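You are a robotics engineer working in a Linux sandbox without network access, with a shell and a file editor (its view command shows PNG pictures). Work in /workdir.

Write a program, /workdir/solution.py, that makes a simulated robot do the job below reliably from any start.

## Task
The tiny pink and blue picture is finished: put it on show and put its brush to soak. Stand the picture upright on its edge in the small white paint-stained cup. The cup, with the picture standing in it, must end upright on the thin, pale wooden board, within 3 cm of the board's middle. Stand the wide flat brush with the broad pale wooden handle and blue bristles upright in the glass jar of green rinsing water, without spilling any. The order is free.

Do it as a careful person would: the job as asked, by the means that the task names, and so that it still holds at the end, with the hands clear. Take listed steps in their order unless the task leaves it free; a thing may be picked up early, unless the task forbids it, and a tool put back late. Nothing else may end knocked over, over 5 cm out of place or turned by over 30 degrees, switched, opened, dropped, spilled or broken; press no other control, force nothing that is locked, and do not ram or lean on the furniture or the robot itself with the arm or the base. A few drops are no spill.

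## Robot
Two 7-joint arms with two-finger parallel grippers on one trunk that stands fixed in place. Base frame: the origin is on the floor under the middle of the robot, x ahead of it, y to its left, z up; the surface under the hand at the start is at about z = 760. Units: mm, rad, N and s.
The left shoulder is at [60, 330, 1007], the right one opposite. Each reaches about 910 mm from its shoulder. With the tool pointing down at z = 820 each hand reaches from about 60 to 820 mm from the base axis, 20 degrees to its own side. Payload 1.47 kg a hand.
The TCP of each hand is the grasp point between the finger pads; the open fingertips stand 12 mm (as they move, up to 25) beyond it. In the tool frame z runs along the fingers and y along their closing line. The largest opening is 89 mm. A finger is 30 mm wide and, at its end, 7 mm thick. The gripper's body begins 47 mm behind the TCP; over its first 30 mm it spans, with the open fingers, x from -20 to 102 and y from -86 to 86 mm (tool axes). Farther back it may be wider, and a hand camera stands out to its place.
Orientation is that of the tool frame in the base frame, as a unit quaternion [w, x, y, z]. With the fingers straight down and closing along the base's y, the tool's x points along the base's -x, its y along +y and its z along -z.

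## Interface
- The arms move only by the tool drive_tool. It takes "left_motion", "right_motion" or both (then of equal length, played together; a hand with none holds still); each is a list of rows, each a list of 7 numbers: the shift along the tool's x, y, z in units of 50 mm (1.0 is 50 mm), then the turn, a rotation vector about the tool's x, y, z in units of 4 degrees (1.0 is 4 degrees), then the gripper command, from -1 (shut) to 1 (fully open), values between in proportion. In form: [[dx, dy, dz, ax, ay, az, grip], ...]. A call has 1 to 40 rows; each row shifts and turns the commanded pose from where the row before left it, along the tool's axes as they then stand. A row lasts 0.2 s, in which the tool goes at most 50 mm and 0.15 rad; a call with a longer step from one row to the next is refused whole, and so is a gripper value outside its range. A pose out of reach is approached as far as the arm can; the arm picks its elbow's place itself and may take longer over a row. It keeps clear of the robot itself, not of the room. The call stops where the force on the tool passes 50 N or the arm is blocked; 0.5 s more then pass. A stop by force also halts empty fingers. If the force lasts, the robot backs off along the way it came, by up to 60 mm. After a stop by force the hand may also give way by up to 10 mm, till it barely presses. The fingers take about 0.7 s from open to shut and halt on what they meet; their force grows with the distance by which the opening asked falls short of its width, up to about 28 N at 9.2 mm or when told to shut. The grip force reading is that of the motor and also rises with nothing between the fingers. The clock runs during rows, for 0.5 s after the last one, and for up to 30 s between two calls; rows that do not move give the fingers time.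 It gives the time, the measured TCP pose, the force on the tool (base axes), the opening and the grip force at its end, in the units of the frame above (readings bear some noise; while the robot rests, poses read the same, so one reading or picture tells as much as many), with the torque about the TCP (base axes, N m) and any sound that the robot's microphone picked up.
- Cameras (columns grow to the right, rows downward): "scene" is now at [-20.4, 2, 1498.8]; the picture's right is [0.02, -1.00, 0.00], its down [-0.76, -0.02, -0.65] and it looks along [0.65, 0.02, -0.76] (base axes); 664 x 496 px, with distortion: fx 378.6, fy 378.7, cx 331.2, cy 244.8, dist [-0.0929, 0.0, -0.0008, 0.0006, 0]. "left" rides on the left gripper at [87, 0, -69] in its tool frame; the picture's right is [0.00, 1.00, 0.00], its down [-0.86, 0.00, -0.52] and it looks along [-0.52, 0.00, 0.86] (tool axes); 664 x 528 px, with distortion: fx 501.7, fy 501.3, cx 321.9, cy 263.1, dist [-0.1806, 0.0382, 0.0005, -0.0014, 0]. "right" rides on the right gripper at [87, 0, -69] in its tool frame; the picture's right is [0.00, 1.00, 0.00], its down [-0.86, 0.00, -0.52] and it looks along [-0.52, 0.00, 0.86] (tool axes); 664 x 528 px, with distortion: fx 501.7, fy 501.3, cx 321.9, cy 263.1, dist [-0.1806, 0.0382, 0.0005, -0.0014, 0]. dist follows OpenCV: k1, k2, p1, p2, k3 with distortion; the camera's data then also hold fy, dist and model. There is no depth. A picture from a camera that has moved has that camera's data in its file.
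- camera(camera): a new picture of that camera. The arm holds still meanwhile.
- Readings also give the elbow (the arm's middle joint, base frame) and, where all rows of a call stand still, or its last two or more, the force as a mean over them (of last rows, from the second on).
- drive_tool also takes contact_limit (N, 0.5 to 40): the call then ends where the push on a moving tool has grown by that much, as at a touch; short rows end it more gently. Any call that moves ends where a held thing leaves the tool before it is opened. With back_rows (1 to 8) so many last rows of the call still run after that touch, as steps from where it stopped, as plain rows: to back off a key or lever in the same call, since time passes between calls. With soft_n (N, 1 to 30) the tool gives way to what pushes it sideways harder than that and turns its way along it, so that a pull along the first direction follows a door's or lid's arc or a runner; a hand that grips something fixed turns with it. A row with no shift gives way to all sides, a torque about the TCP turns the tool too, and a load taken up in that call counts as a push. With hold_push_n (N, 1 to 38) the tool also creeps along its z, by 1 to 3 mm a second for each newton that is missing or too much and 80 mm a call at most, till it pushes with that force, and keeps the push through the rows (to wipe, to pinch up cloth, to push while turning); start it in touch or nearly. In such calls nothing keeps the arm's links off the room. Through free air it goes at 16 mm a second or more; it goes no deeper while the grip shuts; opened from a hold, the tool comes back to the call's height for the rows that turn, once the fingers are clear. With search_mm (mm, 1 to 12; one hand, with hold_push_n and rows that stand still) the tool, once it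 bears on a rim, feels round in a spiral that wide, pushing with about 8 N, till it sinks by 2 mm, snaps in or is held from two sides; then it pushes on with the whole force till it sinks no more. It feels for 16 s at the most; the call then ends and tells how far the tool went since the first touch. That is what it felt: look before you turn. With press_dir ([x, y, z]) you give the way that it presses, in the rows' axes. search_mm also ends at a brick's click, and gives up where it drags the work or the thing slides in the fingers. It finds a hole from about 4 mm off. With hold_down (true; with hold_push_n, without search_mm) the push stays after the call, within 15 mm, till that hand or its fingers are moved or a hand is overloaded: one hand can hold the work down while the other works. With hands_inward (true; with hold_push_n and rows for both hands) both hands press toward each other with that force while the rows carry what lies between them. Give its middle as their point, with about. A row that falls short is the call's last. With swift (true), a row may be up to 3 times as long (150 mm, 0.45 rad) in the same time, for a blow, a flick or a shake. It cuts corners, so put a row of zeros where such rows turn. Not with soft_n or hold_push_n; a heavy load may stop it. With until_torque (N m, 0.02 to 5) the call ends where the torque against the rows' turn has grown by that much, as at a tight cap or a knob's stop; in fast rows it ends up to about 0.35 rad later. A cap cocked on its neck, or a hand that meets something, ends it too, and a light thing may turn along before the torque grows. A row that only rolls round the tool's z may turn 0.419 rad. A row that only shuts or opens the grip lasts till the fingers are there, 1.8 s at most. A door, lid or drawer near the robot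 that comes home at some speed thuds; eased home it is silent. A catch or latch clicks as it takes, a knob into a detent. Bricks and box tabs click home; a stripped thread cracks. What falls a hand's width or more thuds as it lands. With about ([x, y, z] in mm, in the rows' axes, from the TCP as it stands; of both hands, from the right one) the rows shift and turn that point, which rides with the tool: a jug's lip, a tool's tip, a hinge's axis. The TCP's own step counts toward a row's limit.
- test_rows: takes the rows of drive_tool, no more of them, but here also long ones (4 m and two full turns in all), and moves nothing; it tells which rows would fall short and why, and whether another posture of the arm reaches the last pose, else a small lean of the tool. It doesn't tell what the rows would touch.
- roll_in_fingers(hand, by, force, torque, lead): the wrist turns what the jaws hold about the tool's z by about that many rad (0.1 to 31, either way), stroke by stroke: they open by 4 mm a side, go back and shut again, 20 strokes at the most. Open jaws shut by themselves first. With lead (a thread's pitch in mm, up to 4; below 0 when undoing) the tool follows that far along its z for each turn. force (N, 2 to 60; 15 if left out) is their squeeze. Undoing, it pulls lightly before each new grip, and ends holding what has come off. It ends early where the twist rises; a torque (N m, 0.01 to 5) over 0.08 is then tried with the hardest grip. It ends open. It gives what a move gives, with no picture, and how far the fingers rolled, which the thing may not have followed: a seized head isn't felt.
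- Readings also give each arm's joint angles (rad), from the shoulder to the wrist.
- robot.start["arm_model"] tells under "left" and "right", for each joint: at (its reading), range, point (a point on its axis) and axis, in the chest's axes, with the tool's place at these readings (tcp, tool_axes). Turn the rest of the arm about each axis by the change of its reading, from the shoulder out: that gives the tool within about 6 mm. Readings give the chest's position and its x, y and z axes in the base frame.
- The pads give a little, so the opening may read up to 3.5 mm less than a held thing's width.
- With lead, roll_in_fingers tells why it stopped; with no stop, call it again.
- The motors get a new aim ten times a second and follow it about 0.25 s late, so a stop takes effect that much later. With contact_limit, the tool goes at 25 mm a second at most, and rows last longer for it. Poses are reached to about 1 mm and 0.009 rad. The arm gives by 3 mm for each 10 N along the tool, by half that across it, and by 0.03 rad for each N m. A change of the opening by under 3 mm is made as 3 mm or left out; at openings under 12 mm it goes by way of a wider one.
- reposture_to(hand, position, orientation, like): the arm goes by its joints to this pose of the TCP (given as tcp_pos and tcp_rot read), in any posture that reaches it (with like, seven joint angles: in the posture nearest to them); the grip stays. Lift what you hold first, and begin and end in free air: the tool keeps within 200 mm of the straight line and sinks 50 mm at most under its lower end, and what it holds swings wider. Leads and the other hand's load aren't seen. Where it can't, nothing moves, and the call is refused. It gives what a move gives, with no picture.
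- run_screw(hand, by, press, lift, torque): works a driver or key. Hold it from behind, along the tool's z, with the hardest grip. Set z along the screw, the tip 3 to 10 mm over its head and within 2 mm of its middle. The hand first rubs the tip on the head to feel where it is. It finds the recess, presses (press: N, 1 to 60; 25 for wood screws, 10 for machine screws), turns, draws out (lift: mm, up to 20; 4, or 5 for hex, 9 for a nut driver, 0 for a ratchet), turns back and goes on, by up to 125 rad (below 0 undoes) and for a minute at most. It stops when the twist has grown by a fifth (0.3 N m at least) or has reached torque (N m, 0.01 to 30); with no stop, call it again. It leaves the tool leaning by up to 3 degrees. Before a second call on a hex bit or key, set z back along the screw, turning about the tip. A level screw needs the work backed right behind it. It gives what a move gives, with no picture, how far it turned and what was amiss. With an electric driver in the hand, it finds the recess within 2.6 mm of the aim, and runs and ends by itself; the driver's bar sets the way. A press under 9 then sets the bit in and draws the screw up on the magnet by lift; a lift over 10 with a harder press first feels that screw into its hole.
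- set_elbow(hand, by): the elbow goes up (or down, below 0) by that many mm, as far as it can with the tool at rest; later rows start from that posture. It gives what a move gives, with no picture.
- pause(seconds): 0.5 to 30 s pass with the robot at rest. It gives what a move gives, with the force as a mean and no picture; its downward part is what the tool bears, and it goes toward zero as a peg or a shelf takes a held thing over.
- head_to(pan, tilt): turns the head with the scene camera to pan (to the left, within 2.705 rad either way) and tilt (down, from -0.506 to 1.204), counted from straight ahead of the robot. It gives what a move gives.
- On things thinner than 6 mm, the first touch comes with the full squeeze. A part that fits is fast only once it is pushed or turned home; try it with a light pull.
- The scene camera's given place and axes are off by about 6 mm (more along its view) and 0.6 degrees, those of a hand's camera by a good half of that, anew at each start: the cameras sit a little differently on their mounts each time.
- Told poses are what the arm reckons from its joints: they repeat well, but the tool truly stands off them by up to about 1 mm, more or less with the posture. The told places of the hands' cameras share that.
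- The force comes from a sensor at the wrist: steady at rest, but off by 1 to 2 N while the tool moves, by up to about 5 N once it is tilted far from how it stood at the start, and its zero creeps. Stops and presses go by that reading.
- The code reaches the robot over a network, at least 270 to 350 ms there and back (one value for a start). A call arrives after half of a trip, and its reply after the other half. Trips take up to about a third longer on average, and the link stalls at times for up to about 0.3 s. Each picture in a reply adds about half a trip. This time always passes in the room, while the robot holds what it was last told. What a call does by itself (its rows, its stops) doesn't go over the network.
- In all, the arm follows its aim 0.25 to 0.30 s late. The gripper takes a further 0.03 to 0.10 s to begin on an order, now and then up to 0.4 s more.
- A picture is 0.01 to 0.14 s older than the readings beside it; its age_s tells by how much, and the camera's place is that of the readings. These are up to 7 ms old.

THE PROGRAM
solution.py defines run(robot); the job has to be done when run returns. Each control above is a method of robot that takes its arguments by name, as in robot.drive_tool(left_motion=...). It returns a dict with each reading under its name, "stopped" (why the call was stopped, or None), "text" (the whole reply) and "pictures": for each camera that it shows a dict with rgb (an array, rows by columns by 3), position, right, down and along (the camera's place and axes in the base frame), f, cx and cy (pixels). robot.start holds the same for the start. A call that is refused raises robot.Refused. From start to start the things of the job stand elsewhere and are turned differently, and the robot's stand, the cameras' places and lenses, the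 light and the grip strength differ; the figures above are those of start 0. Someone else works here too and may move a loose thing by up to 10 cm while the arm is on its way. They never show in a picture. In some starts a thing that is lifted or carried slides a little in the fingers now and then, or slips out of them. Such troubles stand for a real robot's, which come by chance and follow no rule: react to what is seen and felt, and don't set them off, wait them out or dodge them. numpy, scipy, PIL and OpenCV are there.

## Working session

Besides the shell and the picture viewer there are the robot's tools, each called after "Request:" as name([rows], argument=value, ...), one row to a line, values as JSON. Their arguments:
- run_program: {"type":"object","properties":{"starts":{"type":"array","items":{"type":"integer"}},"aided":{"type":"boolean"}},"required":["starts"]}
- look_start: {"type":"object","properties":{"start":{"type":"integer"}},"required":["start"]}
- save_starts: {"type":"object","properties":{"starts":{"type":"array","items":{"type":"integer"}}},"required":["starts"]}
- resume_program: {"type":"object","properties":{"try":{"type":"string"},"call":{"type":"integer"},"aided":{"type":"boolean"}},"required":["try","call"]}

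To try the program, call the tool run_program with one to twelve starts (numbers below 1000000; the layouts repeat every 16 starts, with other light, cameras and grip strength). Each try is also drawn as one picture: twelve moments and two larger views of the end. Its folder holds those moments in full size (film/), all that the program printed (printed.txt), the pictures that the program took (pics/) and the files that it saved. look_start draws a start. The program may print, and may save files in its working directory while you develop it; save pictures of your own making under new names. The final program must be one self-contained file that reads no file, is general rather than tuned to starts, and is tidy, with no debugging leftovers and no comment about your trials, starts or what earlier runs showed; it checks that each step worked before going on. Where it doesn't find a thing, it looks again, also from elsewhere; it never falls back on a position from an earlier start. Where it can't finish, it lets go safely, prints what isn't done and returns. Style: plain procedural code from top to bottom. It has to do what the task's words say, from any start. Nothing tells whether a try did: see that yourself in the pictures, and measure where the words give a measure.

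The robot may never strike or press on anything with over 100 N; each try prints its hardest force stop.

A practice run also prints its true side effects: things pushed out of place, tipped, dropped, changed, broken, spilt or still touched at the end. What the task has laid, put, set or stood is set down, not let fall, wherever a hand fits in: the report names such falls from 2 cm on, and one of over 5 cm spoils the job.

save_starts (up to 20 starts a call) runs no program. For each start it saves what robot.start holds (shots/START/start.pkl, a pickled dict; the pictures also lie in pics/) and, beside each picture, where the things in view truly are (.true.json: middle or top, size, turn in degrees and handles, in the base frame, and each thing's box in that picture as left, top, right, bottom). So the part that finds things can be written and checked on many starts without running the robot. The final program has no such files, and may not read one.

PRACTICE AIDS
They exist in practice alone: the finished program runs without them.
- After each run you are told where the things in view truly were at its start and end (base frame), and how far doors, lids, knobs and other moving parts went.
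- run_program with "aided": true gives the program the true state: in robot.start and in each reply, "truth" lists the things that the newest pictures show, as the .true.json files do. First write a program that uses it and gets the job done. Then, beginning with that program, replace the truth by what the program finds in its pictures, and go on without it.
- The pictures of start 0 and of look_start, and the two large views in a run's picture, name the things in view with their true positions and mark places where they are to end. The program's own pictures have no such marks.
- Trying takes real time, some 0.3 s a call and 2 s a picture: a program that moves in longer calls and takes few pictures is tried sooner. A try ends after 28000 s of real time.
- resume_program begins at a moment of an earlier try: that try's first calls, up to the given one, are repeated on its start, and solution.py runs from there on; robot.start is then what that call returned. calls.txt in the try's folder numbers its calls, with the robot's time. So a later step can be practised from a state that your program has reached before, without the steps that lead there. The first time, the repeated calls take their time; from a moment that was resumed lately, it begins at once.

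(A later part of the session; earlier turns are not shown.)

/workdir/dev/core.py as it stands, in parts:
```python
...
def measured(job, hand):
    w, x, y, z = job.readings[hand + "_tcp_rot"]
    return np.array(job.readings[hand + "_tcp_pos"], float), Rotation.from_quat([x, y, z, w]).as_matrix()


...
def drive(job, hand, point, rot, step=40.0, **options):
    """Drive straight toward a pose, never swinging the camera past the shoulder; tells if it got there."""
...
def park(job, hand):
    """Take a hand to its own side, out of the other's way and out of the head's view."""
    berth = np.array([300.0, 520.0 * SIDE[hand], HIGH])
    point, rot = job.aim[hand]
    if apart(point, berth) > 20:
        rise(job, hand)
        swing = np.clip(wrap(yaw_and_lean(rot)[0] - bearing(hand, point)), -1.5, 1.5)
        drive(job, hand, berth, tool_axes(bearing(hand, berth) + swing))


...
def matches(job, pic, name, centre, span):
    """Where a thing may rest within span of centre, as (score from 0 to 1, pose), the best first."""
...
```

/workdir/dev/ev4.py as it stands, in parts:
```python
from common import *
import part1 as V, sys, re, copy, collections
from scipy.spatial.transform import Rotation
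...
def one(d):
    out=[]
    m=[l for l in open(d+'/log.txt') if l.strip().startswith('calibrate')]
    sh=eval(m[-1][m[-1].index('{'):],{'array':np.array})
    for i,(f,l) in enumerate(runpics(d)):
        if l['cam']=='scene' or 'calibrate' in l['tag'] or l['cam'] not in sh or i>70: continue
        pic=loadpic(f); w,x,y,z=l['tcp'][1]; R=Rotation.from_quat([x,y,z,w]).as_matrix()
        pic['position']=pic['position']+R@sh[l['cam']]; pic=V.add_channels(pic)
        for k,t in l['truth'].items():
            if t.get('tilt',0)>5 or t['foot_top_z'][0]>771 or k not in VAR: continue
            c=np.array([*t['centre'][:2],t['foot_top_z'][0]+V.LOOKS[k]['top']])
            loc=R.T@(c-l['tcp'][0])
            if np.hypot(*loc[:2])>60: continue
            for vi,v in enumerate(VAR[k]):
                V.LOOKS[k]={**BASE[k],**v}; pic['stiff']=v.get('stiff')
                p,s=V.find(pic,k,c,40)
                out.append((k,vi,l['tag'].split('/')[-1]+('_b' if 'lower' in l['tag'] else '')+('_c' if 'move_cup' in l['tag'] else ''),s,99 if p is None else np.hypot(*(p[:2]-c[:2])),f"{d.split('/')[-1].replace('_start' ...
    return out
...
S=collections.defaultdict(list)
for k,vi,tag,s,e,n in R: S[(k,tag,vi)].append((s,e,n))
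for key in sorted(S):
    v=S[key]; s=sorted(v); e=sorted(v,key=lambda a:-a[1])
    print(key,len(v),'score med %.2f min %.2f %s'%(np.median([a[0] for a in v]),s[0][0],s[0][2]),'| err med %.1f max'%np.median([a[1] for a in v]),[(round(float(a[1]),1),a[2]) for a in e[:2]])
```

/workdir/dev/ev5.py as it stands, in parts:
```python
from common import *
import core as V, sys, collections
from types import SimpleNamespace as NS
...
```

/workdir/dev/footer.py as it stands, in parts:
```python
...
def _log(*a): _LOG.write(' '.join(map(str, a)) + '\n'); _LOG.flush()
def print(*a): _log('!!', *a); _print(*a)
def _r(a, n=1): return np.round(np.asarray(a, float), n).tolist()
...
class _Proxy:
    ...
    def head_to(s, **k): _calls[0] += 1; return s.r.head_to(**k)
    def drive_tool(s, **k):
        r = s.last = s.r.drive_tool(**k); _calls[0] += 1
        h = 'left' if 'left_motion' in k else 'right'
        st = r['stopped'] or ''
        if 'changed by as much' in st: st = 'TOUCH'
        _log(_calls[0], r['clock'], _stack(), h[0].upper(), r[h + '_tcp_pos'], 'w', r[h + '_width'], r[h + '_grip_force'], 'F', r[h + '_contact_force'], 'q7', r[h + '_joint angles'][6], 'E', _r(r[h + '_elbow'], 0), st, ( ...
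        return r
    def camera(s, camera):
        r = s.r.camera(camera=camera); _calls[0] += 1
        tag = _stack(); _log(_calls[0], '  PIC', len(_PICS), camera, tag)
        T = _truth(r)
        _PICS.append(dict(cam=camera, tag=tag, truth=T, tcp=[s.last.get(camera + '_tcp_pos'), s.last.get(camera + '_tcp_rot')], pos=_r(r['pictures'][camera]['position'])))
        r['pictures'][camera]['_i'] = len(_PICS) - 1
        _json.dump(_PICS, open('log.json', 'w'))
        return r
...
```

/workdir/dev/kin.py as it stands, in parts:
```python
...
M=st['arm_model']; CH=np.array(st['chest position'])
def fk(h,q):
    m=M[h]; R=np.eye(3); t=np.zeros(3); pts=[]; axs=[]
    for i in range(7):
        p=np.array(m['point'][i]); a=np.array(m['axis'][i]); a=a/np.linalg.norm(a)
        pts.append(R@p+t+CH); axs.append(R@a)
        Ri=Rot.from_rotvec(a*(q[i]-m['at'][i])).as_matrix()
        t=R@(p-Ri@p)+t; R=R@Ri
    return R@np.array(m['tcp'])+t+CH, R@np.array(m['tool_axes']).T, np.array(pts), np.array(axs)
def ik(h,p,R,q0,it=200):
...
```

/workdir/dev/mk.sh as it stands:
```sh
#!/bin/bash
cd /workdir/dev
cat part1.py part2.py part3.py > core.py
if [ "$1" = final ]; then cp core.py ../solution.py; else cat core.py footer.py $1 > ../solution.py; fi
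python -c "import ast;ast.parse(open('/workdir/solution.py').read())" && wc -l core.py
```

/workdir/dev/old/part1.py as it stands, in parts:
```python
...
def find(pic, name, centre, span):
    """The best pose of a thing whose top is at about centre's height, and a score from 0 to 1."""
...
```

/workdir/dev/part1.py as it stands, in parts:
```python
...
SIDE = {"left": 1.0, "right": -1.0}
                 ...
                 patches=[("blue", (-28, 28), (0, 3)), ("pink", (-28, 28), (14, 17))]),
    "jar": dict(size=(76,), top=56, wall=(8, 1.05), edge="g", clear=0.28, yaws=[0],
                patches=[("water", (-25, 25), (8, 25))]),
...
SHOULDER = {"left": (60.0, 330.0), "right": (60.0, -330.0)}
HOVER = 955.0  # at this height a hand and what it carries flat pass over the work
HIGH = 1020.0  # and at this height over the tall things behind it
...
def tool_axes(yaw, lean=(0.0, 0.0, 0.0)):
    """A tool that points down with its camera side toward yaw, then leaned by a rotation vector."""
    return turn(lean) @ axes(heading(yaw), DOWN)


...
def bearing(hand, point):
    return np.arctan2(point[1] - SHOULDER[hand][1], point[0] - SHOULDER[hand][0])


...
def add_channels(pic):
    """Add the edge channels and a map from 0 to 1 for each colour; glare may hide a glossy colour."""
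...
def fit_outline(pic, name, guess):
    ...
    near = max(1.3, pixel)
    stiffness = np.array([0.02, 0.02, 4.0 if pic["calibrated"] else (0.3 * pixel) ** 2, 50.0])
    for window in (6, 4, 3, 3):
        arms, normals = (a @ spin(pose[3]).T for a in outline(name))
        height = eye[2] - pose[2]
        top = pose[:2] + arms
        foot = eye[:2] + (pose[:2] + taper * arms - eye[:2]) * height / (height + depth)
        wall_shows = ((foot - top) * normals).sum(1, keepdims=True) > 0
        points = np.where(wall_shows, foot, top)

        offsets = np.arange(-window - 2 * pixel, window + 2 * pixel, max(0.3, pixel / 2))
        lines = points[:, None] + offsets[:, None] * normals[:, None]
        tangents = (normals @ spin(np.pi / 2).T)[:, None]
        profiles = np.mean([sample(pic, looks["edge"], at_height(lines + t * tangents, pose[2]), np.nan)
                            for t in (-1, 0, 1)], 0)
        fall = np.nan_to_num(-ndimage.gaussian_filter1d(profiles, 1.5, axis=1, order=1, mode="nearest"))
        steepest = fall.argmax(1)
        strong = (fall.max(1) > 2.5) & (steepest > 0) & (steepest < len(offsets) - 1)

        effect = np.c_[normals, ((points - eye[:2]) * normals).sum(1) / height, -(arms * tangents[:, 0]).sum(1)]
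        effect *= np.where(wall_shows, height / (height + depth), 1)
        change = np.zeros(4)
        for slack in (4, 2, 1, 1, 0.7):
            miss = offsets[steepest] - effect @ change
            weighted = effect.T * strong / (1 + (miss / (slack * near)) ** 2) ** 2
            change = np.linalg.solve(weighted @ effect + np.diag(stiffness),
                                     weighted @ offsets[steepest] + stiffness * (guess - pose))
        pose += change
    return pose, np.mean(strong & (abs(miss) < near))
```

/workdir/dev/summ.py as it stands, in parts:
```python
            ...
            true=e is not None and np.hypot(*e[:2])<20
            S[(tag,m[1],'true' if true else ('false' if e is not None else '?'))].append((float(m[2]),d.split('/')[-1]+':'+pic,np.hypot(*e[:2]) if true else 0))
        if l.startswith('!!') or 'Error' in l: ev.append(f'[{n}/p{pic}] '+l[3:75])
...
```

```bash
cd /workdir/dev; python summ.py 011 -s | cut -c1-190; for s in 8 9 10; do echo == $s; grep -n -B9 -A3 '^!! Setback' ../runs/011_start$s/log.txt | cut -c1-175; done
```

```text
011_start10 | b0.19 w0.41 b0.186 w0.412 | [37/p14] the cup is no longer in its place; [151/p47] DONE
011_start5 | b0.221 w0.419 b0.216 w0.42 | [139/p41] DONE
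011_start8 | b0.214 w0.388 b0.203 w0.392 | [95/p29] the brush has slipped in the right hand; [155/p45] DONE
011_start9 | b0.242 w0.412 b0.245 w0.412 | [62/p22] the right hand did not get hold of the tile; [132/p37] the jar is no longer in its place; [197/p53] DONE
('cup_on_board/close_look', 'board', 'true') 8 med 0.36 min [(0.34, '011_start9:19'), (0.34, '011_start9:49')] maxerr 3.5
('cup_on_board/close_look', 'cup', 'true') 8 med 0.57 min [(0.42, '011_start10:42'), (0.53, '011_start5:36')] maxerr 3.0
('locate/close_look', 'board', 'true') 4 med 1.00 min [(1.0, '011_start10:1'), (1.0, '011_start5:1')] maxerr 5.9
('locate/close_look', 'brush', 'true') 11 med 0.97 min [(0.53, '011_start8:2'), (0.92, '011_start8:3')] maxerr 14.4
('locate/close_look', 'cup', 'true') 10 med 0.82 min [(0.57, '011_start8:1'), (0.58, '011_start10:1')] maxerr 16.5
('locate/close_look', 'jar', 'false') 1 max [(0.27, '011_start9:11')]
('locate/close_look', 'jar', 'true') 12 med 0.47 min [(0.34, '011_start9:12'), (0.37, '011_start5:10')] maxerr 16.3
('locate/close_look', 'tile', 'true') 7 med 0.75 min [(0.47, '011_start8:10'), (0.51, '011_start5:10')] maxerr 8.7
('lower_into/close_look', 'cup', 'true') 4 med 0.69 min [(0.57, '011_start5:22'), (0.62, '011_start10:28')] maxerr 1.9
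('lower_into/close_look', 'jar', 'true') 5 med 0.41 min [(0.37, '011_start8:34'), (0.4, '011_start9:42')] maxerr 2.8
('lower_into/confirm', 'cup', 'true') 8 med 0.61 min [(0.45, '011_start10:30'), (0.5, '011_start9:30')] maxerr 2.1
('lower_into/confirm', 'jar', 'false') 1 max [(0.3, '011_start9:37')]
('lower_into/confirm', 'jar', 'true') 8 med 0.51 min [(0.36, '011_start9:43'), (0.37, '011_start5:31')] maxerr 2.4
('move_cup/close_look', 'board', 'true') 5 med 0.87 min [(0.52, '011_start10:12'), (0.52, '011_start10:18')] maxerr 2.5
('move_cup/close_look', 'cup', 'true') 5 med 0.89 min [(0.54, '011_start5:13'), (0.86, '011_start9:14')] maxerr 2.5
('move_cup/confirm', 'board', 'true') 4 med 0.31 min [(0.28, '011_start5:15'), (0.3, '011_start8:15')] maxerr 4.2
('move_cup/confirm', 'cup', 'true') 5 med 0.75 min [(0.35, '011_start10:14'), (0.49, '011_start5:14')] maxerr 2.3
('pick_flat/close_look', 'brush', 'true') 6 med 1.00 min [(1.0, '011_start10:34'), (1.0, '011_start5:28')] maxerr 0.8
('pick_flat/close_look', 'tile', 'true') 5 med 0.74 min [(0.46, '011_start8:20'), (0.72, '011_start9:21')] maxerr 2.1
('pick_flat/confirm', 'brush', 'true') 6 med 0.94 min [(0.49, '011_start8:29'), (0.87, '011_start9:41')] maxerr 1.3
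('pick_flat/confirm', 'tile', 'true') 5 med 0.61 min [(0.42, '011_start8:21'), (0.53, '011_start9:22')] maxerr 1.5
('scene survey', 'board', 'true') 40 med 0.42 min [(0.39, '011_start5:19'), (0.39, '011_start5:25')] maxerr 10.5
('scene survey', 'brush', 'true') 19 med 1.00 min [(0.5, '011_start8:16'), (0.52, '011_start8:19')] maxerr 14.4
('scene survey', 'cup', '?') 1 med 0.00 min [(0.0, '011_start10:15')] maxerr 0.0
('scene survey', 'cup', 'true') 35 med 0.44 min [(0.29, '011_start5:35'), (0.29, '011_start5:38')] maxerr 11.5
('scene survey', 'jar', 'true') 32 med 0.48 min [(0.16, '011_start5:40'), (0.22, '011_start5:33')] maxerr 18.2
('scene survey', 'tile', '?') 1 med 0.00 min [(0.0, '011_start9:23')] maxerr 0.0
('scene survey', 'tile', 'true') 8 med 0.97 min [(0.91, '011_start5:19'), (0.92, '011_start5:16')] maxerr 11.7
('stands_inside', 'cup', 'true') 8 med 0.55 min [(0.51, '011_start10:45'), (0.52, '011_start8:43')] maxerr 2.7
('stands_inside', 'jar', 'true') 8 med 0.42 min [(0.27, '011_start8:45'), (0.34, '011_start8:38')] maxerr 4.6
('survey/calibrate', 'board', 'true') 6 med 1.00 min [(0.97, '011_start5:5'), (1.0, '011_start5:4')] maxerr 4.7
('survey/calibrate', 'brush', 'true') 12 med 0.98 min [(0.92, '011_start5:9'), (0.94, '011_start8:9')] maxerr 4.9
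('survey/calibrate', 'cup', 'true') 6 med 0.85 min [(0.66, '011_start10:9'), (0.71, '011_start10:8')] maxerr 4.7
('survey/calibrate', 'tile', 'true') 4 med 0.96 min [(0.91, '011_start5:9'), (0.94, '011_start8:9')] maxerr 11.7
== 8
159-95   PIC 29 right pick_flat/confirm
160-      find brush score 0.49 [511.0, -143.6, 766.0, 2] err [-0.0, -0.6, 0.0] 
161-96 207.4 pick_flat/feel R [489.3, -144.2, 795.8] w 32.0 0.0 F [0.1, -0.1, -0.6] q7 0.67 E [207.0, -346.0, 1266.0]  
162-97 210.2 pick_flat/feel R [489.4, -144.1, 784.7] w 32.0 0.1 F [0.1, -0.3, 0.3] q7 0.693 E [214.0, -346.0, 1261.0] TOUCH 
163-98 211.4 pick_flat/move R [489.3, -144.9, 786.1] w 32.0 0.1 F [-0.2, -0.3, -0.2] q7 0.698 E [213.0, -345.0, 1262.0]  
164-99 212.8 pick_flat/grip/set_fingers R [489.2, -144.8, 786.0] w 16.4 28.0 F [-0.1, -0.2, -0.7] q7 0.698 E [213.0, -345.0, 1262.0]  
165-      plan_handover (array([ 488.99788629, -144.46476182,  766.01073298]),) [ 450. -120.  945.]
166-100 216.1 pick_flat/move R [488.9, -144.2, 954.6] w 16.4 27.2 F [0.0, -0.1, -0.5] q7 0.386 E [112.0, -311.0, 1299.0]  
167-101 220.6 hand_over/move R [450.8, -139.8, 945.1] w 0.0 21.6 F [-0.1, -0.2, -0.3] q7 1.047 E [72.0, -298.0, 1303.0] stopped in row 18 (right hand): the held thing left the
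168:!! Setback: the brush has slipped in the right hand
169-102 221.6 survey/park/rise R [450.2, -140.0, 954.7] w 0.0 22.7 F [0.1, -0.4, 0.1] q7 1.063 E [66.0, -295.0, 1303.0]  
170-103 224.6 survey/park R [299.8, -520.9, 1020.1] w 0.0 22.1 F [0.3, -0.4, -0.6] q7 1.307 E [10.0, -207.0, 1273.0]  
171-104   PIC 30 scene survey
== 9
104-60 128.7 pick_flat/move R [253.3, -62.4, 924.0] w 56.7 0.1 F [0.1, -0.2, 0.2] q7 -2.004 E [-57.0, -327.0, 1281.0]  
105-61 130.5 pick_flat/move R [254.4, -61.3, 829.9] w 56.7 0.0 F [-0.3, -0.2, 0.2] q7 -1.943 E [5.0, -305.0, 1298.0]  
106-62   PIC 22 right pick_flat/confirm
107-      find tile score 0.53 [264.2, -67.6, 764.0, 152] err [0.2, 0.4, 0.0] 
108-63 133.2 pick_flat/feel R [253.7, -62.0, 796.3] w 56.7 0.1 F [0.0, -0.1, 0.1] q7 -1.869 E [42.0, -294.0, 1302.0]  
109-64 136.4 pick_flat/feel R [253.5, -61.2, 781.7] w 56.7 0.1 F [-0.1, -0.2, 0.0] q7 -1.812 E [65.0, -290.0, 1302.0] TOUCH 
110-65 137.5 pick_flat/move R [253.3, -62.7, 783.6] w 56.7 0.1 F [0.1, 0.0, -0.1] q7 -1.819 E [60.0, -291.0, 1302.0]  
111-66 138.9 pick_flat/grip/set_fingers R [253.8, -61.9, 784.5] w 0.0 21.8 F [-0.2, -0.3, 0.4] q7 -1.817 E [60.0, -291.0, 1302.0]  
112-67 140.6 pick_flat/grip/set_fingers R [254.3, -62.4, 784.0] w 56.7 0.0 F [-0.1, -0.3, 0.1] q7 -1.819 E [60.0, -291.0, 1302.0]  
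113:!! Setback: the right hand did not get hold of the tile
114-68 143.2 survey/park/rise R [252.6, -62.9, 955.3] w 56.7 0.1 F [0.0, -0.4, -0.1] q7 -1.997 E [-66.0, -336.0, 1277.0]  
115-69 146.8 survey/park R [299.3, -520.0, 1020.6] w 56.7 0.1 F [0.2, -0.5, -0.1] q7 -1.456 E [-44.0, -266.0, 1278.0]  
116-70   PIC 23 scene survey
--
207-128 273.1 lower_into/close_look L [538.2, 120.1, 1025.4] w 5.7 25.6 F [-0.4, 0.3, -0.7] q7 -0.958 E [210.0, 452.0, 1234.0]  
208-129   PIC 36 left lower_into/close_look
209-      truth brush [551.0, 115.0, 959.0] tilt 101 yaw -21.0
210-      find jar score 0.46 [585.1, 129.6, 815.8, 0] err [-0.9, 2.6, -0.2] next 0.13
211-130 274.8 lower_into/move L [559.3, 139.9, 1023.0] w 5.7 26.4 F [-0.6, 0.3, -0.5] q7 -1.019 E [215.0, 456.0, 1228.0]  
212-131 275.8 lower_into/feel L [560.2, 139.5, 1022.8] w 5.7 26.1 F [-0.3, 0.3, -0.5] q7 -1.021 E [215.0, 455.0, 1228.0]  
213-132   PIC 37 left lower_into/confirm
214-      truth brush [573.0, 135.0, 956.0] tilt 101 yaw -22.0
215-      find jar score 0.30 [600.5, 142.5, 815.9, 0] err [14.5, 15.5, -0.1] next 0.17
216:!! Setback: the jar is no longer in its place
217-133 277.3 let_go/put_back/rise L [559.9, 138.5, 1030.4] w 5.7 26.9 F [0.1, 0.0, -0.5] q7 -1.026 E [214.0, 453.0, 1230.0]  
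218-134 282.1 let_go/put_back/hand_over/move L [450.5, 47.6, 982.1] w 5.7 25.6 F [-0.3, 0.4, -0.6] q7 0.553 E [167.0, 509.0, 1219.0]  
219-135 286.4 let_go/put_back/hand_over/move R [451.0, -63.5, 986.7] w 42.3 0.0 F [0.0, -0.4, -0.3] q7 1.189 E [51.0, -257.0, 1295.0]  
== 10
56-      find board score 0.52 [261.6, 217.5, 768.4, 76] err [-1.4, 0.5, -0.6] next 0.12
57-33 81.7 move_cup/close_look L [389.1, 5.1, 954.4] w 80.0 0.1 F [0.0, 0.1, 0.4] q7 -0.297 E [34.0, 224.0, 1284.0]  
58-34   PIC 13 left move_cup/close_look
59-      find cup score 0.90 [367.7, 22.3, 820.1, 0] err [-0.3, -0.7, 0.1] 
60-35 83.6 move_cup/move L [367.3, 22.9, 899.3] w 80.0 0.1 F [0.3, 0.2, -0.1] q7 -0.33 E [26.0, 227.0, 1284.0]  
61-36 87.0 move_cup/feel L [367.7, 22.9, 844.3] w 80.0 0.0 F [0.0, 0.4, 0.3] q7 -0.37 E [43.0, 207.0, 1277.0]  
62-37   PIC 14 left move_cup/confirm
63-      truth cup [433.0, 24.0, 790.0] tilt 0 yaw 117.0
64-      find cup score 0.35 [431.2, 22.5, 820.0, 0] err [-1.8, -1.5, -0.0] 
65:!! Setback: the cup is no longer in its place
66-38 89.8 survey/park/rise L [367.9, 22.3, 955.6] w 80.0 0.1 F [-0.1, 0.1, 0.1] q7 -0.319 E [9.0, 234.0, 1284.0]  
67-39 93.5 survey/park L [299.1, 520.2, 1019.5] w 80.0 0.1 F [-0.1, 0.2, -0.3] q7 -0.18 E [7.0, 209.0, 1274.0]  
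68-40   PIC 15 scene survey
```

```bash
cd /workdir/dev; python - <<'E'
p=open('summ.py').read()
p=p.replace("""S[(tag,m[1],""","""S[('scene' if 'sfind' in l else tag,m[1],""")
open('summ.py','w').write(p)
p=open('part1.py').read()
p=p.replace('''wall=(8, 1.05), edge="g"''','''wall=(50, 1), edge="g"''')
p=p.replace('''        points = np.where(wall_shows, foot, top)
''','''        points = np.where(wall_shows, foot, top)
        plain = ~wall_shows[:, 0] | (name != "jar")  # the jar's rings and label hide the near side of its water
''')
p=p.replace("strong = (fall.max(1) > 2.5)","strong = plain & (fall.max(1) > 2.5)")
p=p.replace("return pose, np.mean(strong & (abs(miss) < near))","return pose, np.mean(strong & (abs(miss) < near), where=plain)")
open('part1.py','w').write(p)
p=open('ev4.py').read()
p=p.replace("import part1 as V","import core as V").replace("pic=V.add_channels(pic)","pic['calibrated']=True; pic=V.add_channels(pic)")
p=p.replace("p,s=V.find(pic,k,c,40)","ms=V.matches(V.SimpleNamespace(at={}),pic,k,c,60); s,p=ms[0] if ms else (0,None); nx=max([a for a,b in ms[1:] if np.hypot(*(b[:2]-c[:2]))>8]+[0])")
p=p.replace("s,99 if p is None","(s,nx),99 if p is None")
p=p.replace("S[(k,tag,vi)].append((s,e,n))","S[(k,tag,vi)].append((s[0],e,n,s[1]))")
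p=p.replace("for a in e[:2]])","for a in e[:2]],'rival %.2f'%max(a[3] for a in v))")
open('ev4.py','w').write(p)
E
./mk.sh; cat > variants.txt <<'E'
{'jar':[{}, {'size':(77,)}, {'size':(75,)}]}
E
python ev4.py 009 010 011 | cut -c1-170; sed -n '171,185p' ../runs/011_start8/log.txt | cut -c1-150; for s in 5 8 9 10; do grep -o 'park [LR] .* E \[[^]]*\]' ../runs/011_start$s/log.txt | sed 's/park \(.\).*E \[\(.*\), \(.*\), .*/\1\3/; s/\.0//g' | tr '\n' ' '; echo; done
```

```text
798 core.py
('jar', 'close_look', 0) 5 score med 0.57 min 0.51 011/8:11 | err med 0.8 max [(2.7, '011/9:12'), (2.0, '011/9:11')] rival 0.29
('jar', 'close_look', 1) 5 score med 0.65 min 0.47 011/8:11 | err med 0.7 max [(2.0, '011/9:12'), (1.3, '011/9:11')] rival 0.36
('jar', 'close_look', 2) 5 score med 0.58 min 0.41 011/8:11 | err med 1.2 max [(3.2, '011/9:12'), (2.6, '011/9:11')] rival 0.29
('jar', 'close_look_b', 0) 19 score med 0.48 min 0.35 011/9:42 | err med 0.6 max [(2.6, '010/11:28'), (2.5, '011/9:36')] rival 0.16
('jar', 'close_look_b', 1) 19 score med 0.50 min 0.35 011/9:42 | err med 0.9 max [(2.2, '011/9:36'), (2.2, '011/9:42')] rival 0.16
('jar', 'close_look_b', 2) 19 score med 0.47 min 0.31 010/11:28 | err med 1.0 max [(3.1, '010/11:28'), (2.9, '011/9:36')] rival 0.18
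('jar', 'confirm_b', 0) 32 score med 0.55 min 0.38 010/11:30 | err med 0.6 max [(2.5, '010/11:29'), (2.2, '011/9:43')] rival 0.31
('jar', 'confirm_b', 1) 32 score med 0.55 min 0.37 010/11:30 | err med 0.9 max [(1.9, '010/2:31'), (1.9, '011/9:44')] rival 0.27
('jar', 'confirm_b', 2) 32 score med 0.53 min 0.35 010/11:30 | err med 1.0 max [(3.0, '010/11:29'), (2.7, '011/9:43')] rival 0.27
('jar', 'seek', 0) 1 score med 0.31 min 0.31 010/4:7 | err med 0.9 max [(0.9, '010/4:7')] rival 0.18
('jar', 'seek', 1) 1 score med 0.30 min 0.30 010/4:7 | err med 0.9 max [(0.9, '010/4:7')] rival 0.23
('jar', 'seek', 2) 1 score med 0.39 min 0.39 010/4:7 | err med 1.2 max [(1.2, '010/4:7')] rival 0.00
('jar', 'stands_inside', 0) 32 score med 0.31 min 0.14 010/4:41 | err med 3.3 max [(5.3, '010/4:40'), (4.9, '011/9:53')] rival 0.17
('jar', 'stands_inside', 1) 32 score med 0.35 min 0.13 010/6:32 | err med 2.7 max [(4.4, '011/9:53'), (4.0, '009/0:45')] rival 0.16
('jar', 'stands_inside', 2) 32 score med 0.31 min 0.14 010/4:48 | err med 3.9 max [(6.0, '010/4:40'), (5.5, '011/9:53')] rival 0.14
104   PIC 30 scene survey
      truth brush [449.0, -116.0, 763.0] tilt 0 yaw -61.0
      sfind board score 0.41 [359.4, 87.9, 768.9, 167] err [4.4, 6.9, -0.1] 
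      sfind cup score 0.44 [360.2, 89.5, 830.3, 0] err [3.2, 7.5, 1.3] 
      sfind brush score 1.00 [452.8, -109.4, 768.5, 300] err [3.8, 6.6, 2.5] 
105 230.7 survey/locate/close_look R [475.4, -96.3, 1018.9] w 0.0 22.2 F [0.1, -0.3, -0.4] q7 0.0 E [105.0, -304.0, 1300.0]  
106   PIC 31 right survey/locate/close_look
      find brush score 1.00 [449.8, -115.3, 766.1, 299] err [0.8, 0.7, 0.1] 
      sfind jar score 0.86 [626.5, -2.9, 814.5, 0] err [13.5, 9.1, -1.5] next 0.17
      plan_flat ('brush',) namespace(hand='left', reverse=0, offset=5, camera_up=0)
107 235.3 pick_flat/close_look/park R [300.4, -519.4, 1020.2] w 0.0 22.2 F [-0.1, -0.4, -0.4] q7 -0.042 E [-26.0, -242.0, 1278.0]  
108 239.6 pick_flat/close_look L [462.0, -137.7, 953.3] w 32.0 0.1 F [-0.2, -0.4, 0.1] q7 -0.522 E [122.0, 118.0, 1207.0]  
109   PIC 32 left pick_flat/close_look
      find brush score 1.00 [449.8, -116.1, 766.5, 299] err [0.8, -0.1, 0.5] 
110 241.4 pick_flat/move L [452.6, -120.2, 925.3] w 32.0 0.0 F [0.1, -0.3, 0.2] q7 -0.536 E [108.0, 126.0, 1218.0]  
L403 R-371 L366 R-347 L244 R-321 L233 R-358 L232 R-257 L241 L217 R-268 L203 L192 L195 L500 L491 
L355 R-422 L300 R-372 L286 R-274 L230 L230 R-202 L254 L207 R-207 R-242 L197 R-265 R-252 L245 L244 R-247 
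L366 R-338 L299 R-296 L566 R-208 L549 L503 R-266 R-202 L570 L492 R-185 L465 R-209 R-235 L541 L186 L186 L186 L185 
L391 R-300 L310 R-254 L258 R-494 L209 L226 L224 R-458 L260 L201 R-449 L217 L188 L187 L187 L187 
```

```bash
cd /workdir/dev; python - <<'E'
p=open('part1.py').read()
p=p.replace('size=(76,), top=56','size=(77,), top=56').replace('edge="g", clear=0.28','edge="g", clear=0.3')
open('part1.py','w').write(p)
p=open('part2.py').read()
p=p.replace('''    """Take a hand to its own side, out of the other's way and out of the head's view."""''','''    """Take a hand to its own side, out of the other's way and the head's view, and undo its elbow's drift."""''')
p=p.replace('''        drive(job, hand, berth, tool_axes(bearing(hand, berth) + swing))
''','''        arrived = drive(job, hand, berth, tool_axes(bearing(hand, berth) + swing))
        if arrived and abs(job.readings[hand + "_elbow"][1] - SHOULDER[hand][1]) > 100:
            with suppress(job.robot.Refused):
                job.readings = job.robot.reposture_to(hand=hand, position=job.readings[hand + "_tcp_pos"],
                                                      orientation=job.readings[hand + "_tcp_rot"], like=POSTURE[hand])
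            job.aim[hand] = measured(job, hand)
''')
open('part2.py','w').write(p)
p=open('footer.py').read()
p=p.replace('''    def drive_tool(s, **k):''','''    def reposture_to(s, **k):
        h = k['hand']; _calls[0] += 1
        try: r = s.last = s.r.reposture_to(**k)
        except s.Refused as e: _log('REFUSED reposture', e); raise
        _log(_calls[0], r['clock'], 'REPOSTURE', h, r[h + '_tcp_pos'], r[h + '_joint angles'], 'E', _r(r[h + '_elbow'], 0), r['stopped'] or '')
        return r
    def drive_tool(s, **k):''')
open('footer.py','w').write(p)
open('probe.py','w').write('''
def _probe(job, cam, when):
    if not job.robot.start.get('truth'): return
    job.robot.camera(camera=cam); t = _PICS[-1]['truth'].get(job.load.name)
    p, R = measured(job, job.load.hand)
    if t: _log('      INHAND', job.load.name, when, _r(R.T @ (np.array(t['centre']) - p)), 'tilt', t.get('tilt'), 'w', job.readings[job.load.hand + '_width'], job.readings[job.load.hand + '_grip_force'])
_ho, _feel = hand_over, feel
def hand_over(job, giver):
    if giver == job.load.hand: _probe(job, giver, 'lifted')
    return _ho(job, giver)
def feel(job, hand, *a):
    if _sys._getframe(1).f_code.co_name == 'hand_over' and hand != job.load.hand: _probe(job, hand, 'tilted')
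    return _feel(job, hand, *a)
''')
E
cat > /tmp/k.py <<'E'
import sys; sys.path.insert(0,'/workdir/dev')
from kin import *
import core as V
np.set_printoptions(precision=2,suppress=True)
for h in ('left','right'):
    print(h, np.array(M[h]['range']).tolist())
    b=np.array([300,520*V.SIDE[h],1020.]); R=V.tool_axes(V.bearing(h,b))
    for q3 in (-0.4,-0.2,0,0.2,0.4):
        q0=np.array(M[h]['at']); q0[6]=0; q0[2]=q3; q0[4]=0
        q,e=ik(h,b,R,q0); print(q,round(e,4),fk(h,q)[2][3].round())
E
python /tmp/k.py
```

```text
left [[-3.05433, 3.05433], [-2.02458, 2.05949], [-3.05433, 3.05433], [-0.05236, 3.15905], [-3.05433, 3.05433], [-1.65806, 3.10669], [-3.05433, 3.05433]]
[ 0.28 -0.83 -0.68  2.39 -0.48  1.46  0.5 ] 0.0 [-112.  413. 1236.]
[ 0.26 -0.82 -0.67  2.39 -0.47  1.46  0.49] 0.0 [-111.  409. 1238.]
[ 0.25 -0.81 -0.67  2.4  -0.47  1.45  0.48] 0.0 [-110.  407. 1239.]
[ 0.25 -0.81 -0.67  2.39 -0.47  1.45  0.48] 0.0 [-111.  407. 1239.]
[ 0.29 -0.83 -0.69  2.39 -0.49  1.47  0.51] 0.0001 [-112.  416. 1234.]
right [[-3.05433, 3.05433], [-2.02458, 2.05949], [-3.05433, 3.05433], [-0.05236, 3.15905], [-3.05433, 3.05433], [-1.65806, 3.10669], [-3.05433, 3.05433]]
[ 0.14 -0.76 -0.6   2.4  -0.4   1.41  0.41] 0.0001 [-104. -383. 1250.]
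[ 0.08 -0.73 -0.56  2.41 -0.37  1.4   0.38] 0.0 [-100. -372. 1255.]
[ 0.03 -0.71 -0.53  2.41 -0.34  1.38  0.35] 0.0 [ -96. -361. 1259.]
[-0.02 -0.69 -0.49  2.41 -0.31  1.37  0.32] 0.0 [ -92. -352. 1262.]
[-0.06 -0.68 -0.47  2.41 -0.29  1.37  0.3 ] 0.0 [ -90. -345. 1264.]
```

```bash
cd /workdir/dev; python - <<'E'
p=open('part1.py').read()
p=p.replace('''HOVER = 955.0''','''PARKED_JOINTS = [0.2, -0.8, -0.6, 2.4, -0.4, 1.4, 0.4]
HOVER = 955.0''',1)
open('part1.py','w').write(p)
p=open('part2.py').read()
p=p.replace('like=POSTURE[hand])','like=PARKED_JOINTS)')
open('part2.py','w').write(p)
E
./mk.sh probe.py
```

```text
804 core.py
```

Request:
run_program(starts=[12,13,15], aided=true)

```text
start 12: the program ran to its end; ended at 340 s after 151 calls; force stops 0; side effects: none; picture: runs/012_start12/film.png
truly, at the start (base frame, mm): acrylic picture tile middle [302.0, 151.0, 762.0], turned -11.0 degrees; white mixing cup middle [480.0, 21.0, 790.0], turned 152.0 degrees; birch plaque middle [631.0, 213.0, 764.0], turned 53.0 degrees; flat wash brush middle [400.0, -52.0, 763.0], turned 89.0 degrees; rinsing jar middle [598.0, 10.0, 812.0], turned -99.0 degrees; frosted mixing slab middle [370.0, 380.0, 763.0], turned -95.0 degrees; sponge middle [520.0, 430.0, 776.0]; paint palette middle [364.0, -221.0, 765.0], turned -86.0 degrees; crumpled paper wad middle [497.0, -226.0, 780.0], turned -90.0 degrees; water mister trigger middle [750.0, 271.0, 940.0], turned to -0.0 degrees (shut 0.0, open 20.0); green round brush middle [363.0, -288.0, 763.0], turned 4.0 degrees; green yarn loop middle [535.0, -154.0, 765.0]; slate bottle cap middle [662.0, -184.0, 857.0], turned -110.0 degrees; teal filbert brush middle [459.0, -282.0, 766.0],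 turned 25.0 degrees; slate blue brush middle [352.0, -309.0, 763.0], turned 14.0 degrees; black rigger brush middle [354.0, -317.0, 769.0], turned 19.0 degrees
truly, at the end (base frame, mm): acrylic picture tile middle [632.0, 213.0, 808.0], turned -102.0 degrees; white mixing cup middle [632.0, 213.0, 799.0], turned 177.0 degrees; birch plaque middle [631.0, 213.0, 764.0], turned 53.0 degrees; flat wash brush middle [577.0, 21.0, 838.0], turned -32.0 degrees; rinsing jar middle [598.0, 10.0, 812.0], turned -99.0 degrees; unfinished landscape painting middle [355.0, -525.0, 766.0], turned -93.0 degrees; small test panel middle [335.0, -650.0, 762.0], turned -98.0 degrees; frosted mixing slab middle [370.0, 380.0, 763.0], turned -95.0 degrees; cream liner brush middle [374.0, -349.0, 764.0], turned 32.0 degrees; grey mixing plate middle [395.0, -385.0, 760.0], turned -90.0 degrees; blue flat brush middle [345.0, -340.0, 771.0], turned 24.0 degrees; birch spotter brush middle [367.0, -335.0, 765.0], turned 26.0 degrees; yellow yarn scrap middle [470.0, -402.0, 776.0]; amber round brush middle [355.0, -331.0, 764.0], turned 26.0 degrees; black rigger brush middle [354.0, -317.0, 769.0], turned 19.0 degrees; black long brush middle [338.0, -324.0, 763.0], turned 19.0 degrees
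truly, parts that move: water mister trigger turns from 0 (shut) to 20 (open) degrees: -0 at the start, -0 to -0 on the way, -0 at the end
Done: the picture stands in the cup on the board, and the brush in the jar.

start 13: the program ran to its end; ended at 328 s after 146 calls; force stops 0; side effects: none; picture: runs/012_start13/film.png
truly, at the start (base frame, mm): acrylic picture tile middle [254.0, 119.0, 762.0], turned 20.0 degrees; white mixing cup middle [402.0, 89.0, 790.0], turned -117.0 degrees; birch plaque middle [500.0, 249.0, 764.0], turned 36.0 degrees; flat wash brush middle [348.0, -123.0, 763.0], turned -151.0 degrees; rinsing jar middle [566.0, -77.0, 812.0], turned -109.0 degrees; slate bottle cap middle [612.0, -234.0, 857.0], turned -110.0 degrees; rust bottle cap middle [662.0, -189.0, 857.0], turned -170.0 degrees; green yarn loop middle [485.0, -204.0, 765.0]; crumpled paper wad middle [447.0, -276.0, 780.0], turned -90.0 degrees; frosted mixing slab middle [320.0, 330.0, 763.0], turned -95.0 degrees; slate paint bottle middle [612.0, -234.0, 821.0], turned -110.0 degrees; water mister trigger middle [700.0, 221.0, 940.0], turned to -0.0 degrees (shut 0.0, open 20.0); paint palette middle [314.0, -271.0, 765.0], turned -86.0 degrees; navy bottle cap middle [625.0, -301.0, 857.0], turned -50.0 degrees; purple flat brush middle [678.0, -37.0, 838.0], turned -167.0 degrees
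truly, at the end (base frame, mm): acrylic picture tile middle [499.0, 247.0, 808.0], turned -100.0 degrees; white mixing cup middle [499.0, 248.0, 799.0], turned -91.0 degrees; birch plaque middle [500.0, 249.0, 764.0], turned 36.0 degrees; flat wash brush middle [545.0, -89.0, 838.0], turned 28.0 degrees; rinsing jar middle [566.0, -77.0, 812.0], turned -109.0 degrees; unfinished landscape painting middle [305.0, -575.0, 766.0], turned -93.0 degrees; grey mixing plate middle [345.0, -435.0, 760.0], turned -90.0 degrees; cream liner brush middle [324.0, -399.0, 764.0], turned 32.0 degrees; yellow yarn scrap middle [420.0, -452.0, 776.0]; blue flat brush middle [295.0, -390.0, 771.0], turned 24.0 degrees; birch spotter brush middle [317.0, -385.0, 765.0], turned 26.0 degrees; red lead box middle [423.0, -459.0, 767.0], turned -143.0 degrees; amber round brush middle [305.0, -381.0, 764.0], turned 26.0 degrees; black rigger brush middle [304.0, -367.0, 769.0], turned 19.0 degrees; black long brush middle [288.0, -374.0, 763.0], turned 19.0 degrees; green yarn ball middle [473.0, -482.0, 783.0]
truly, parts that move: water mister trigger turns from 0 (shut) to 20 (open) degrees: -0 at the start, -0 to -0 on the way, -0 at the end
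Done: the picture stands in the cup on the board, and the brush in the jar.

start 15: the program ran to its end; ended at 328 s after 156 calls; force stops 0; side effects: none; picture: runs/012_start15/film.png
truly, at the start (base frame, mm): acrylic picture tile middle [340.0, -19.0, 762.0], turned -155.0 degrees; white mixing cup middle [543.0, -68.0, 790.0], turned 121.0 degrees; birch plaque middle [371.0, 168.0, 764.0], turned 58.0 degrees; flat wash brush middle [433.0, -21.0, 763.0], turned -107.0 degrees; rinsing jar middle [566.0, 152.0, 812.0], turned -130.0 degrees; slate bottle cap middle [612.0, -234.0, 857.0], turned -110.0 degrees; crumpled paper wad middle [447.0, -276.0, 780.0], turned -90.0 degrees; navy bottle cap middle [625.0, -301.0, 857.0], turned -50.0 degrees; green yarn loop middle [485.0, -204.0, 765.0]; rust bottle cap middle [662.0, -189.0, 857.0], turned -170.0 degrees; slate paint bottle middle [612.0, -234.0, 821.0], turned -110.0 degrees; blue pencil middle [506.0, -263.0, 763.0], turned 98.0 degrees; grey crochet hook middle [514.0, -253.0, 763.0], turned 101.0 degrees; paint palette middle [314.0, -271.0, 765.0], turned -86.0 degrees; teal filbert brush middle [409.0, -332.0, 766.0], turned 25.0 degrees; navy paint bottle middle [625.0, -301.0, 821.0], turned -50.0 degrees
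truly, at the end (base frame, mm): acrylic picture tile middle [372.0, 170.0, 808.0], turned -117.0 degrees; white mixing cup middle [373.0, 170.0, 799.0], turned 133.0 degrees; birch plaque middle [371.0, 168.0, 764.0], turned 58.0 degrees; flat wash brush middle [543.0, 160.0, 838.0], turned -20.0 degrees; rinsing jar middle [566.0, 152.0, 812.0], turned -130.0 degrees; unfinished landscape painting middle [305.0, -575.0, 766.0], turned -93.0 degrees; grey mixing plate middle [345.0, -435.0, 760.0], turned -90.0 degrees; cream liner brush middle [324.0, -399.0, 764.0], turned 32.0 degrees; yellow yarn scrap middle [420.0, -452.0, 776.0]; blue flat brush middle [295.0, -390.0, 771.0], turned 24.0 degrees; birch spotter brush middle [317.0, -385.0, 765.0], turned 26.0 degrees; red lead box middle [422.0, -459.0, 767.0], turned -143.0 degrees; amber round brush middle [305.0, -382.0, 764.0], turned 26.0 degrees; black rigger brush middle [304.0, -367.0, 769.0], turned 19.0 degrees; black long brush middle [288.0, -374.0, 763.0], turned 19.0 degrees; green yarn ball middle [473.0, -482.0, 783.0]
truly, parts that move: water mister trigger turns from 0 (shut) to 20 (open) degrees: -0 at the start, -0 to -0 on the way, -0 at the end
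Done: the picture stands in the cup on the board, and the brush in the jar.
```

```bash
cd /workdir/dev; python summ.py 012 | cut -c1-250; grep -h 'INHAND\|REPOS\|REFUS\|plan_' ../runs/012*/log.txt | cut -c1-170
```

```text
012_start12 | b0.286 w0.397 b0.291 w0.368 | [150/p46] DONE
012_start13 | b0.231 w0.395 b0.241 w0.397 | [145/p45] DONE
012_start15 | b0.206 w0.412 b0.194 w0.41 | [155/p48] DONE
      plan_cup () ('left', np.float64(-2.792526803190927), array([494.99843619, 164.38563833, 798.76734056]))
50 119.3 REPOSTURE left [299.3, 519.8, 1020.0] [0.555, -1.033, -0.799, 2.37, -0.665, 1.616, -0.794] E [-118.0, 485.0, 1188.0] 
57 130.4 REPOSTURE left [299.6, 520.7, 1020.1] [0.178, -0.771, -0.627, 2.398, -0.424, 1.429, 0.429] E [-106.0, 391.0, 1247.0] 
      plan_flat ('tile',) namespace(hand='right', reverse=1, offset=12, camera_up=0)
      plan_handover (array([306.25263507, 138.48489989, 763.74383093]),) [450. 120. 945.]
      INHAND tile lifted [-12.5, -0.1, 22.9] tilt 1 w 41.3 26.9
      INHAND tile tilted [-13.1, 0.3, 23.0] tilt 45 w 41.3 27.6
78 173.0 REPOSTURE right [300.4, -520.3, 1019.4] [-0.777, -0.593, 0.082, 2.421, 0.052, 1.316, 1.45] E [-23.0, -243.0, 1279.0] 
92 204.1 REPOSTURE left [303.9, 520.4, 1020.4] [0.559, -0.998, -0.808, 2.354, -0.651, 1.606, -0.812] E [-112.0, 482.0, 1196.0] 
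97 214.6 REPOSTURE left [299.9, 519.6, 1020.3] [0.176, -0.773, -0.621, 2.4, -0.424, 1.428, 0.442] E [-106.0, 391.0, 1246.0] 
      plan_flat ('brush',) namespace(hand='right', reverse=0, offset=5, camera_up=0)
      plan_handover (array([399.42993859, -47.09068069, 766.54764765]),) [400.   0. 945.]
      INHAND brush lifted [-5.1, -0.1, 22.6] tilt 0 w 16.4 28.3
      INHAND brush tilted [-6.2, -0.2, 22.8] tilt 45 w 16.4 27.8
132 298.9 REPOSTURE left [301.0, 521.8, 1019.5] [0.553, -1.016, -0.805, 2.365, -0.661, 1.609, -0.81] E [-116.0, 483.0, 1192.0] 
137 309.8 REPOSTURE left [300.1, 520.4, 1017.2] [0.168, -0.773, -0.625, 2.409, -0.421, 1.414, 0.426] E [-106.0, 389.0, 1246.0] 
27 69.9 REPOSTURE right [300.0, -518.9, 1021.6] [0.557, -1.026, -0.798, 2.365, -0.66, 1.62, -0.796] E [-117.0, -484.0, 1190.0] 
      plan_cup () ('left', np.float64(0.0), array([450.52719783, 166.02869081, 794.40399237]))
34 87.0 REPOSTURE right [299.3, -520.1, 1019.6] [0.178, -0.782, -0.625, 2.405, -0.429, 1.424, 0.438] E [-108.0, -391.0, 1245.0] 
      plan_flat ('tile',) namespace(hand='right', reverse=1, offset=12, camera_up=0)
      plan_handover (array([263.04325262, 111.0529798 , 763.7190768 ]),) [400.  80. 945.]
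      INHAND tile lifted [-12.8, -0.7, 22.6] tilt 0 w 41.3 27.4
      INHAND tile tilted [-13.0, -0.5, 22.6] tilt 45 w 41.3 27.2
      plan_flat ('brush',) namespace(hand='left', reverse=0, offset=5, camera_up=0)
      plan_handover (array([ 342.42831017, -126.23369531,  766.41996424]),) [400.   0. 945.]
      INHAND brush lifted [-5.9, -0.2, 23.5] tilt 0 w 16.3 28.1
      INHAND brush tilted [-7.3, 0.1, 22.2] tilt 45 w 16.3 27.4
4 11.0 REPOSTURE right [300.1, -520.0, 1018.7] [0.555, -1.028, -0.803, 2.37, -0.665, 1.613, -0.801] E [-117.0, -484.0, 1190.0] 
14 31.8 REPOSTURE right [299.4, -519.8, 1021.4] [0.178, -0.775, -0.62, 2.396, -0.428, 1.433, 0.442] E [-106.0, -391.0, 1246.0] 
22 54.2 REPOSTURE left [300.3, 518.7, 1019.7] [0.553, -1.031, -0.798, 2.375, -0.665, 1.609, -0.796] E [-118.0, 484.0, 1189.0] 
      plan_cup () ('left', np.float64(-1.7453292519943295), array([457.68870114,  50.63616299, 793.93229918]))
52 118.3 REPOSTURE left [301.3, 519.3, 1019.3] [0.55, -1.019, -0.801, 2.37, -0.658, 1.604, -0.808] E [-117.0, 483.0, 1191.0] 
      plan_flat ('tile',) namespace(hand='right', reverse=0, offset=12, camera_up=0)
      plan_handover (array([329.44565297, -13.55690113, 764.04144285]),) [ 500. -120.  945.]
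      INHAND tile lifted [-12.4, 0.0, 23.0] tilt 0 w 41.1 27.4
      INHAND tile tilted [-10.7, -0.3, 21.8] tilt 45 w 41.1 27.7
92 203.7 REPOSTURE left [300.0, 520.2, 1020.8] [0.553, -1.026, -0.798, 2.367, -0.663, 1.614, -0.803] E [-117.0, 484.0, 1190.0] 
      plan_flat ('brush',) namespace(hand='right', reverse=0, offset=5, camera_up=0)
      plan_handover (array([431.33826998, -25.5247311 , 766.32073807]),) [450.   0. 945.]
      INHAND brush lifted [-3.5, -0.4, 24.0] tilt 0 w 16.3 28.1
      INHAND brush tilted [-3.4, -0.1, 23.4] tilt 44 w 16.3 27.9
131 286.3 REPOSTURE left [300.3, 518.0, 1021.2] [0.553, -1.025, -0.794, 2.368, -0.658, 1.614, -0.792] E [-117.0, 484.0, 1191.0] 
136 296.6 REPOSTURE left [300.4, 518.7, 1020.5] [0.178, -0.773, -0.621, 2.4, -0.422, 1.428, 0.438] E [-106.0, 391.0, 1246.0] 
```

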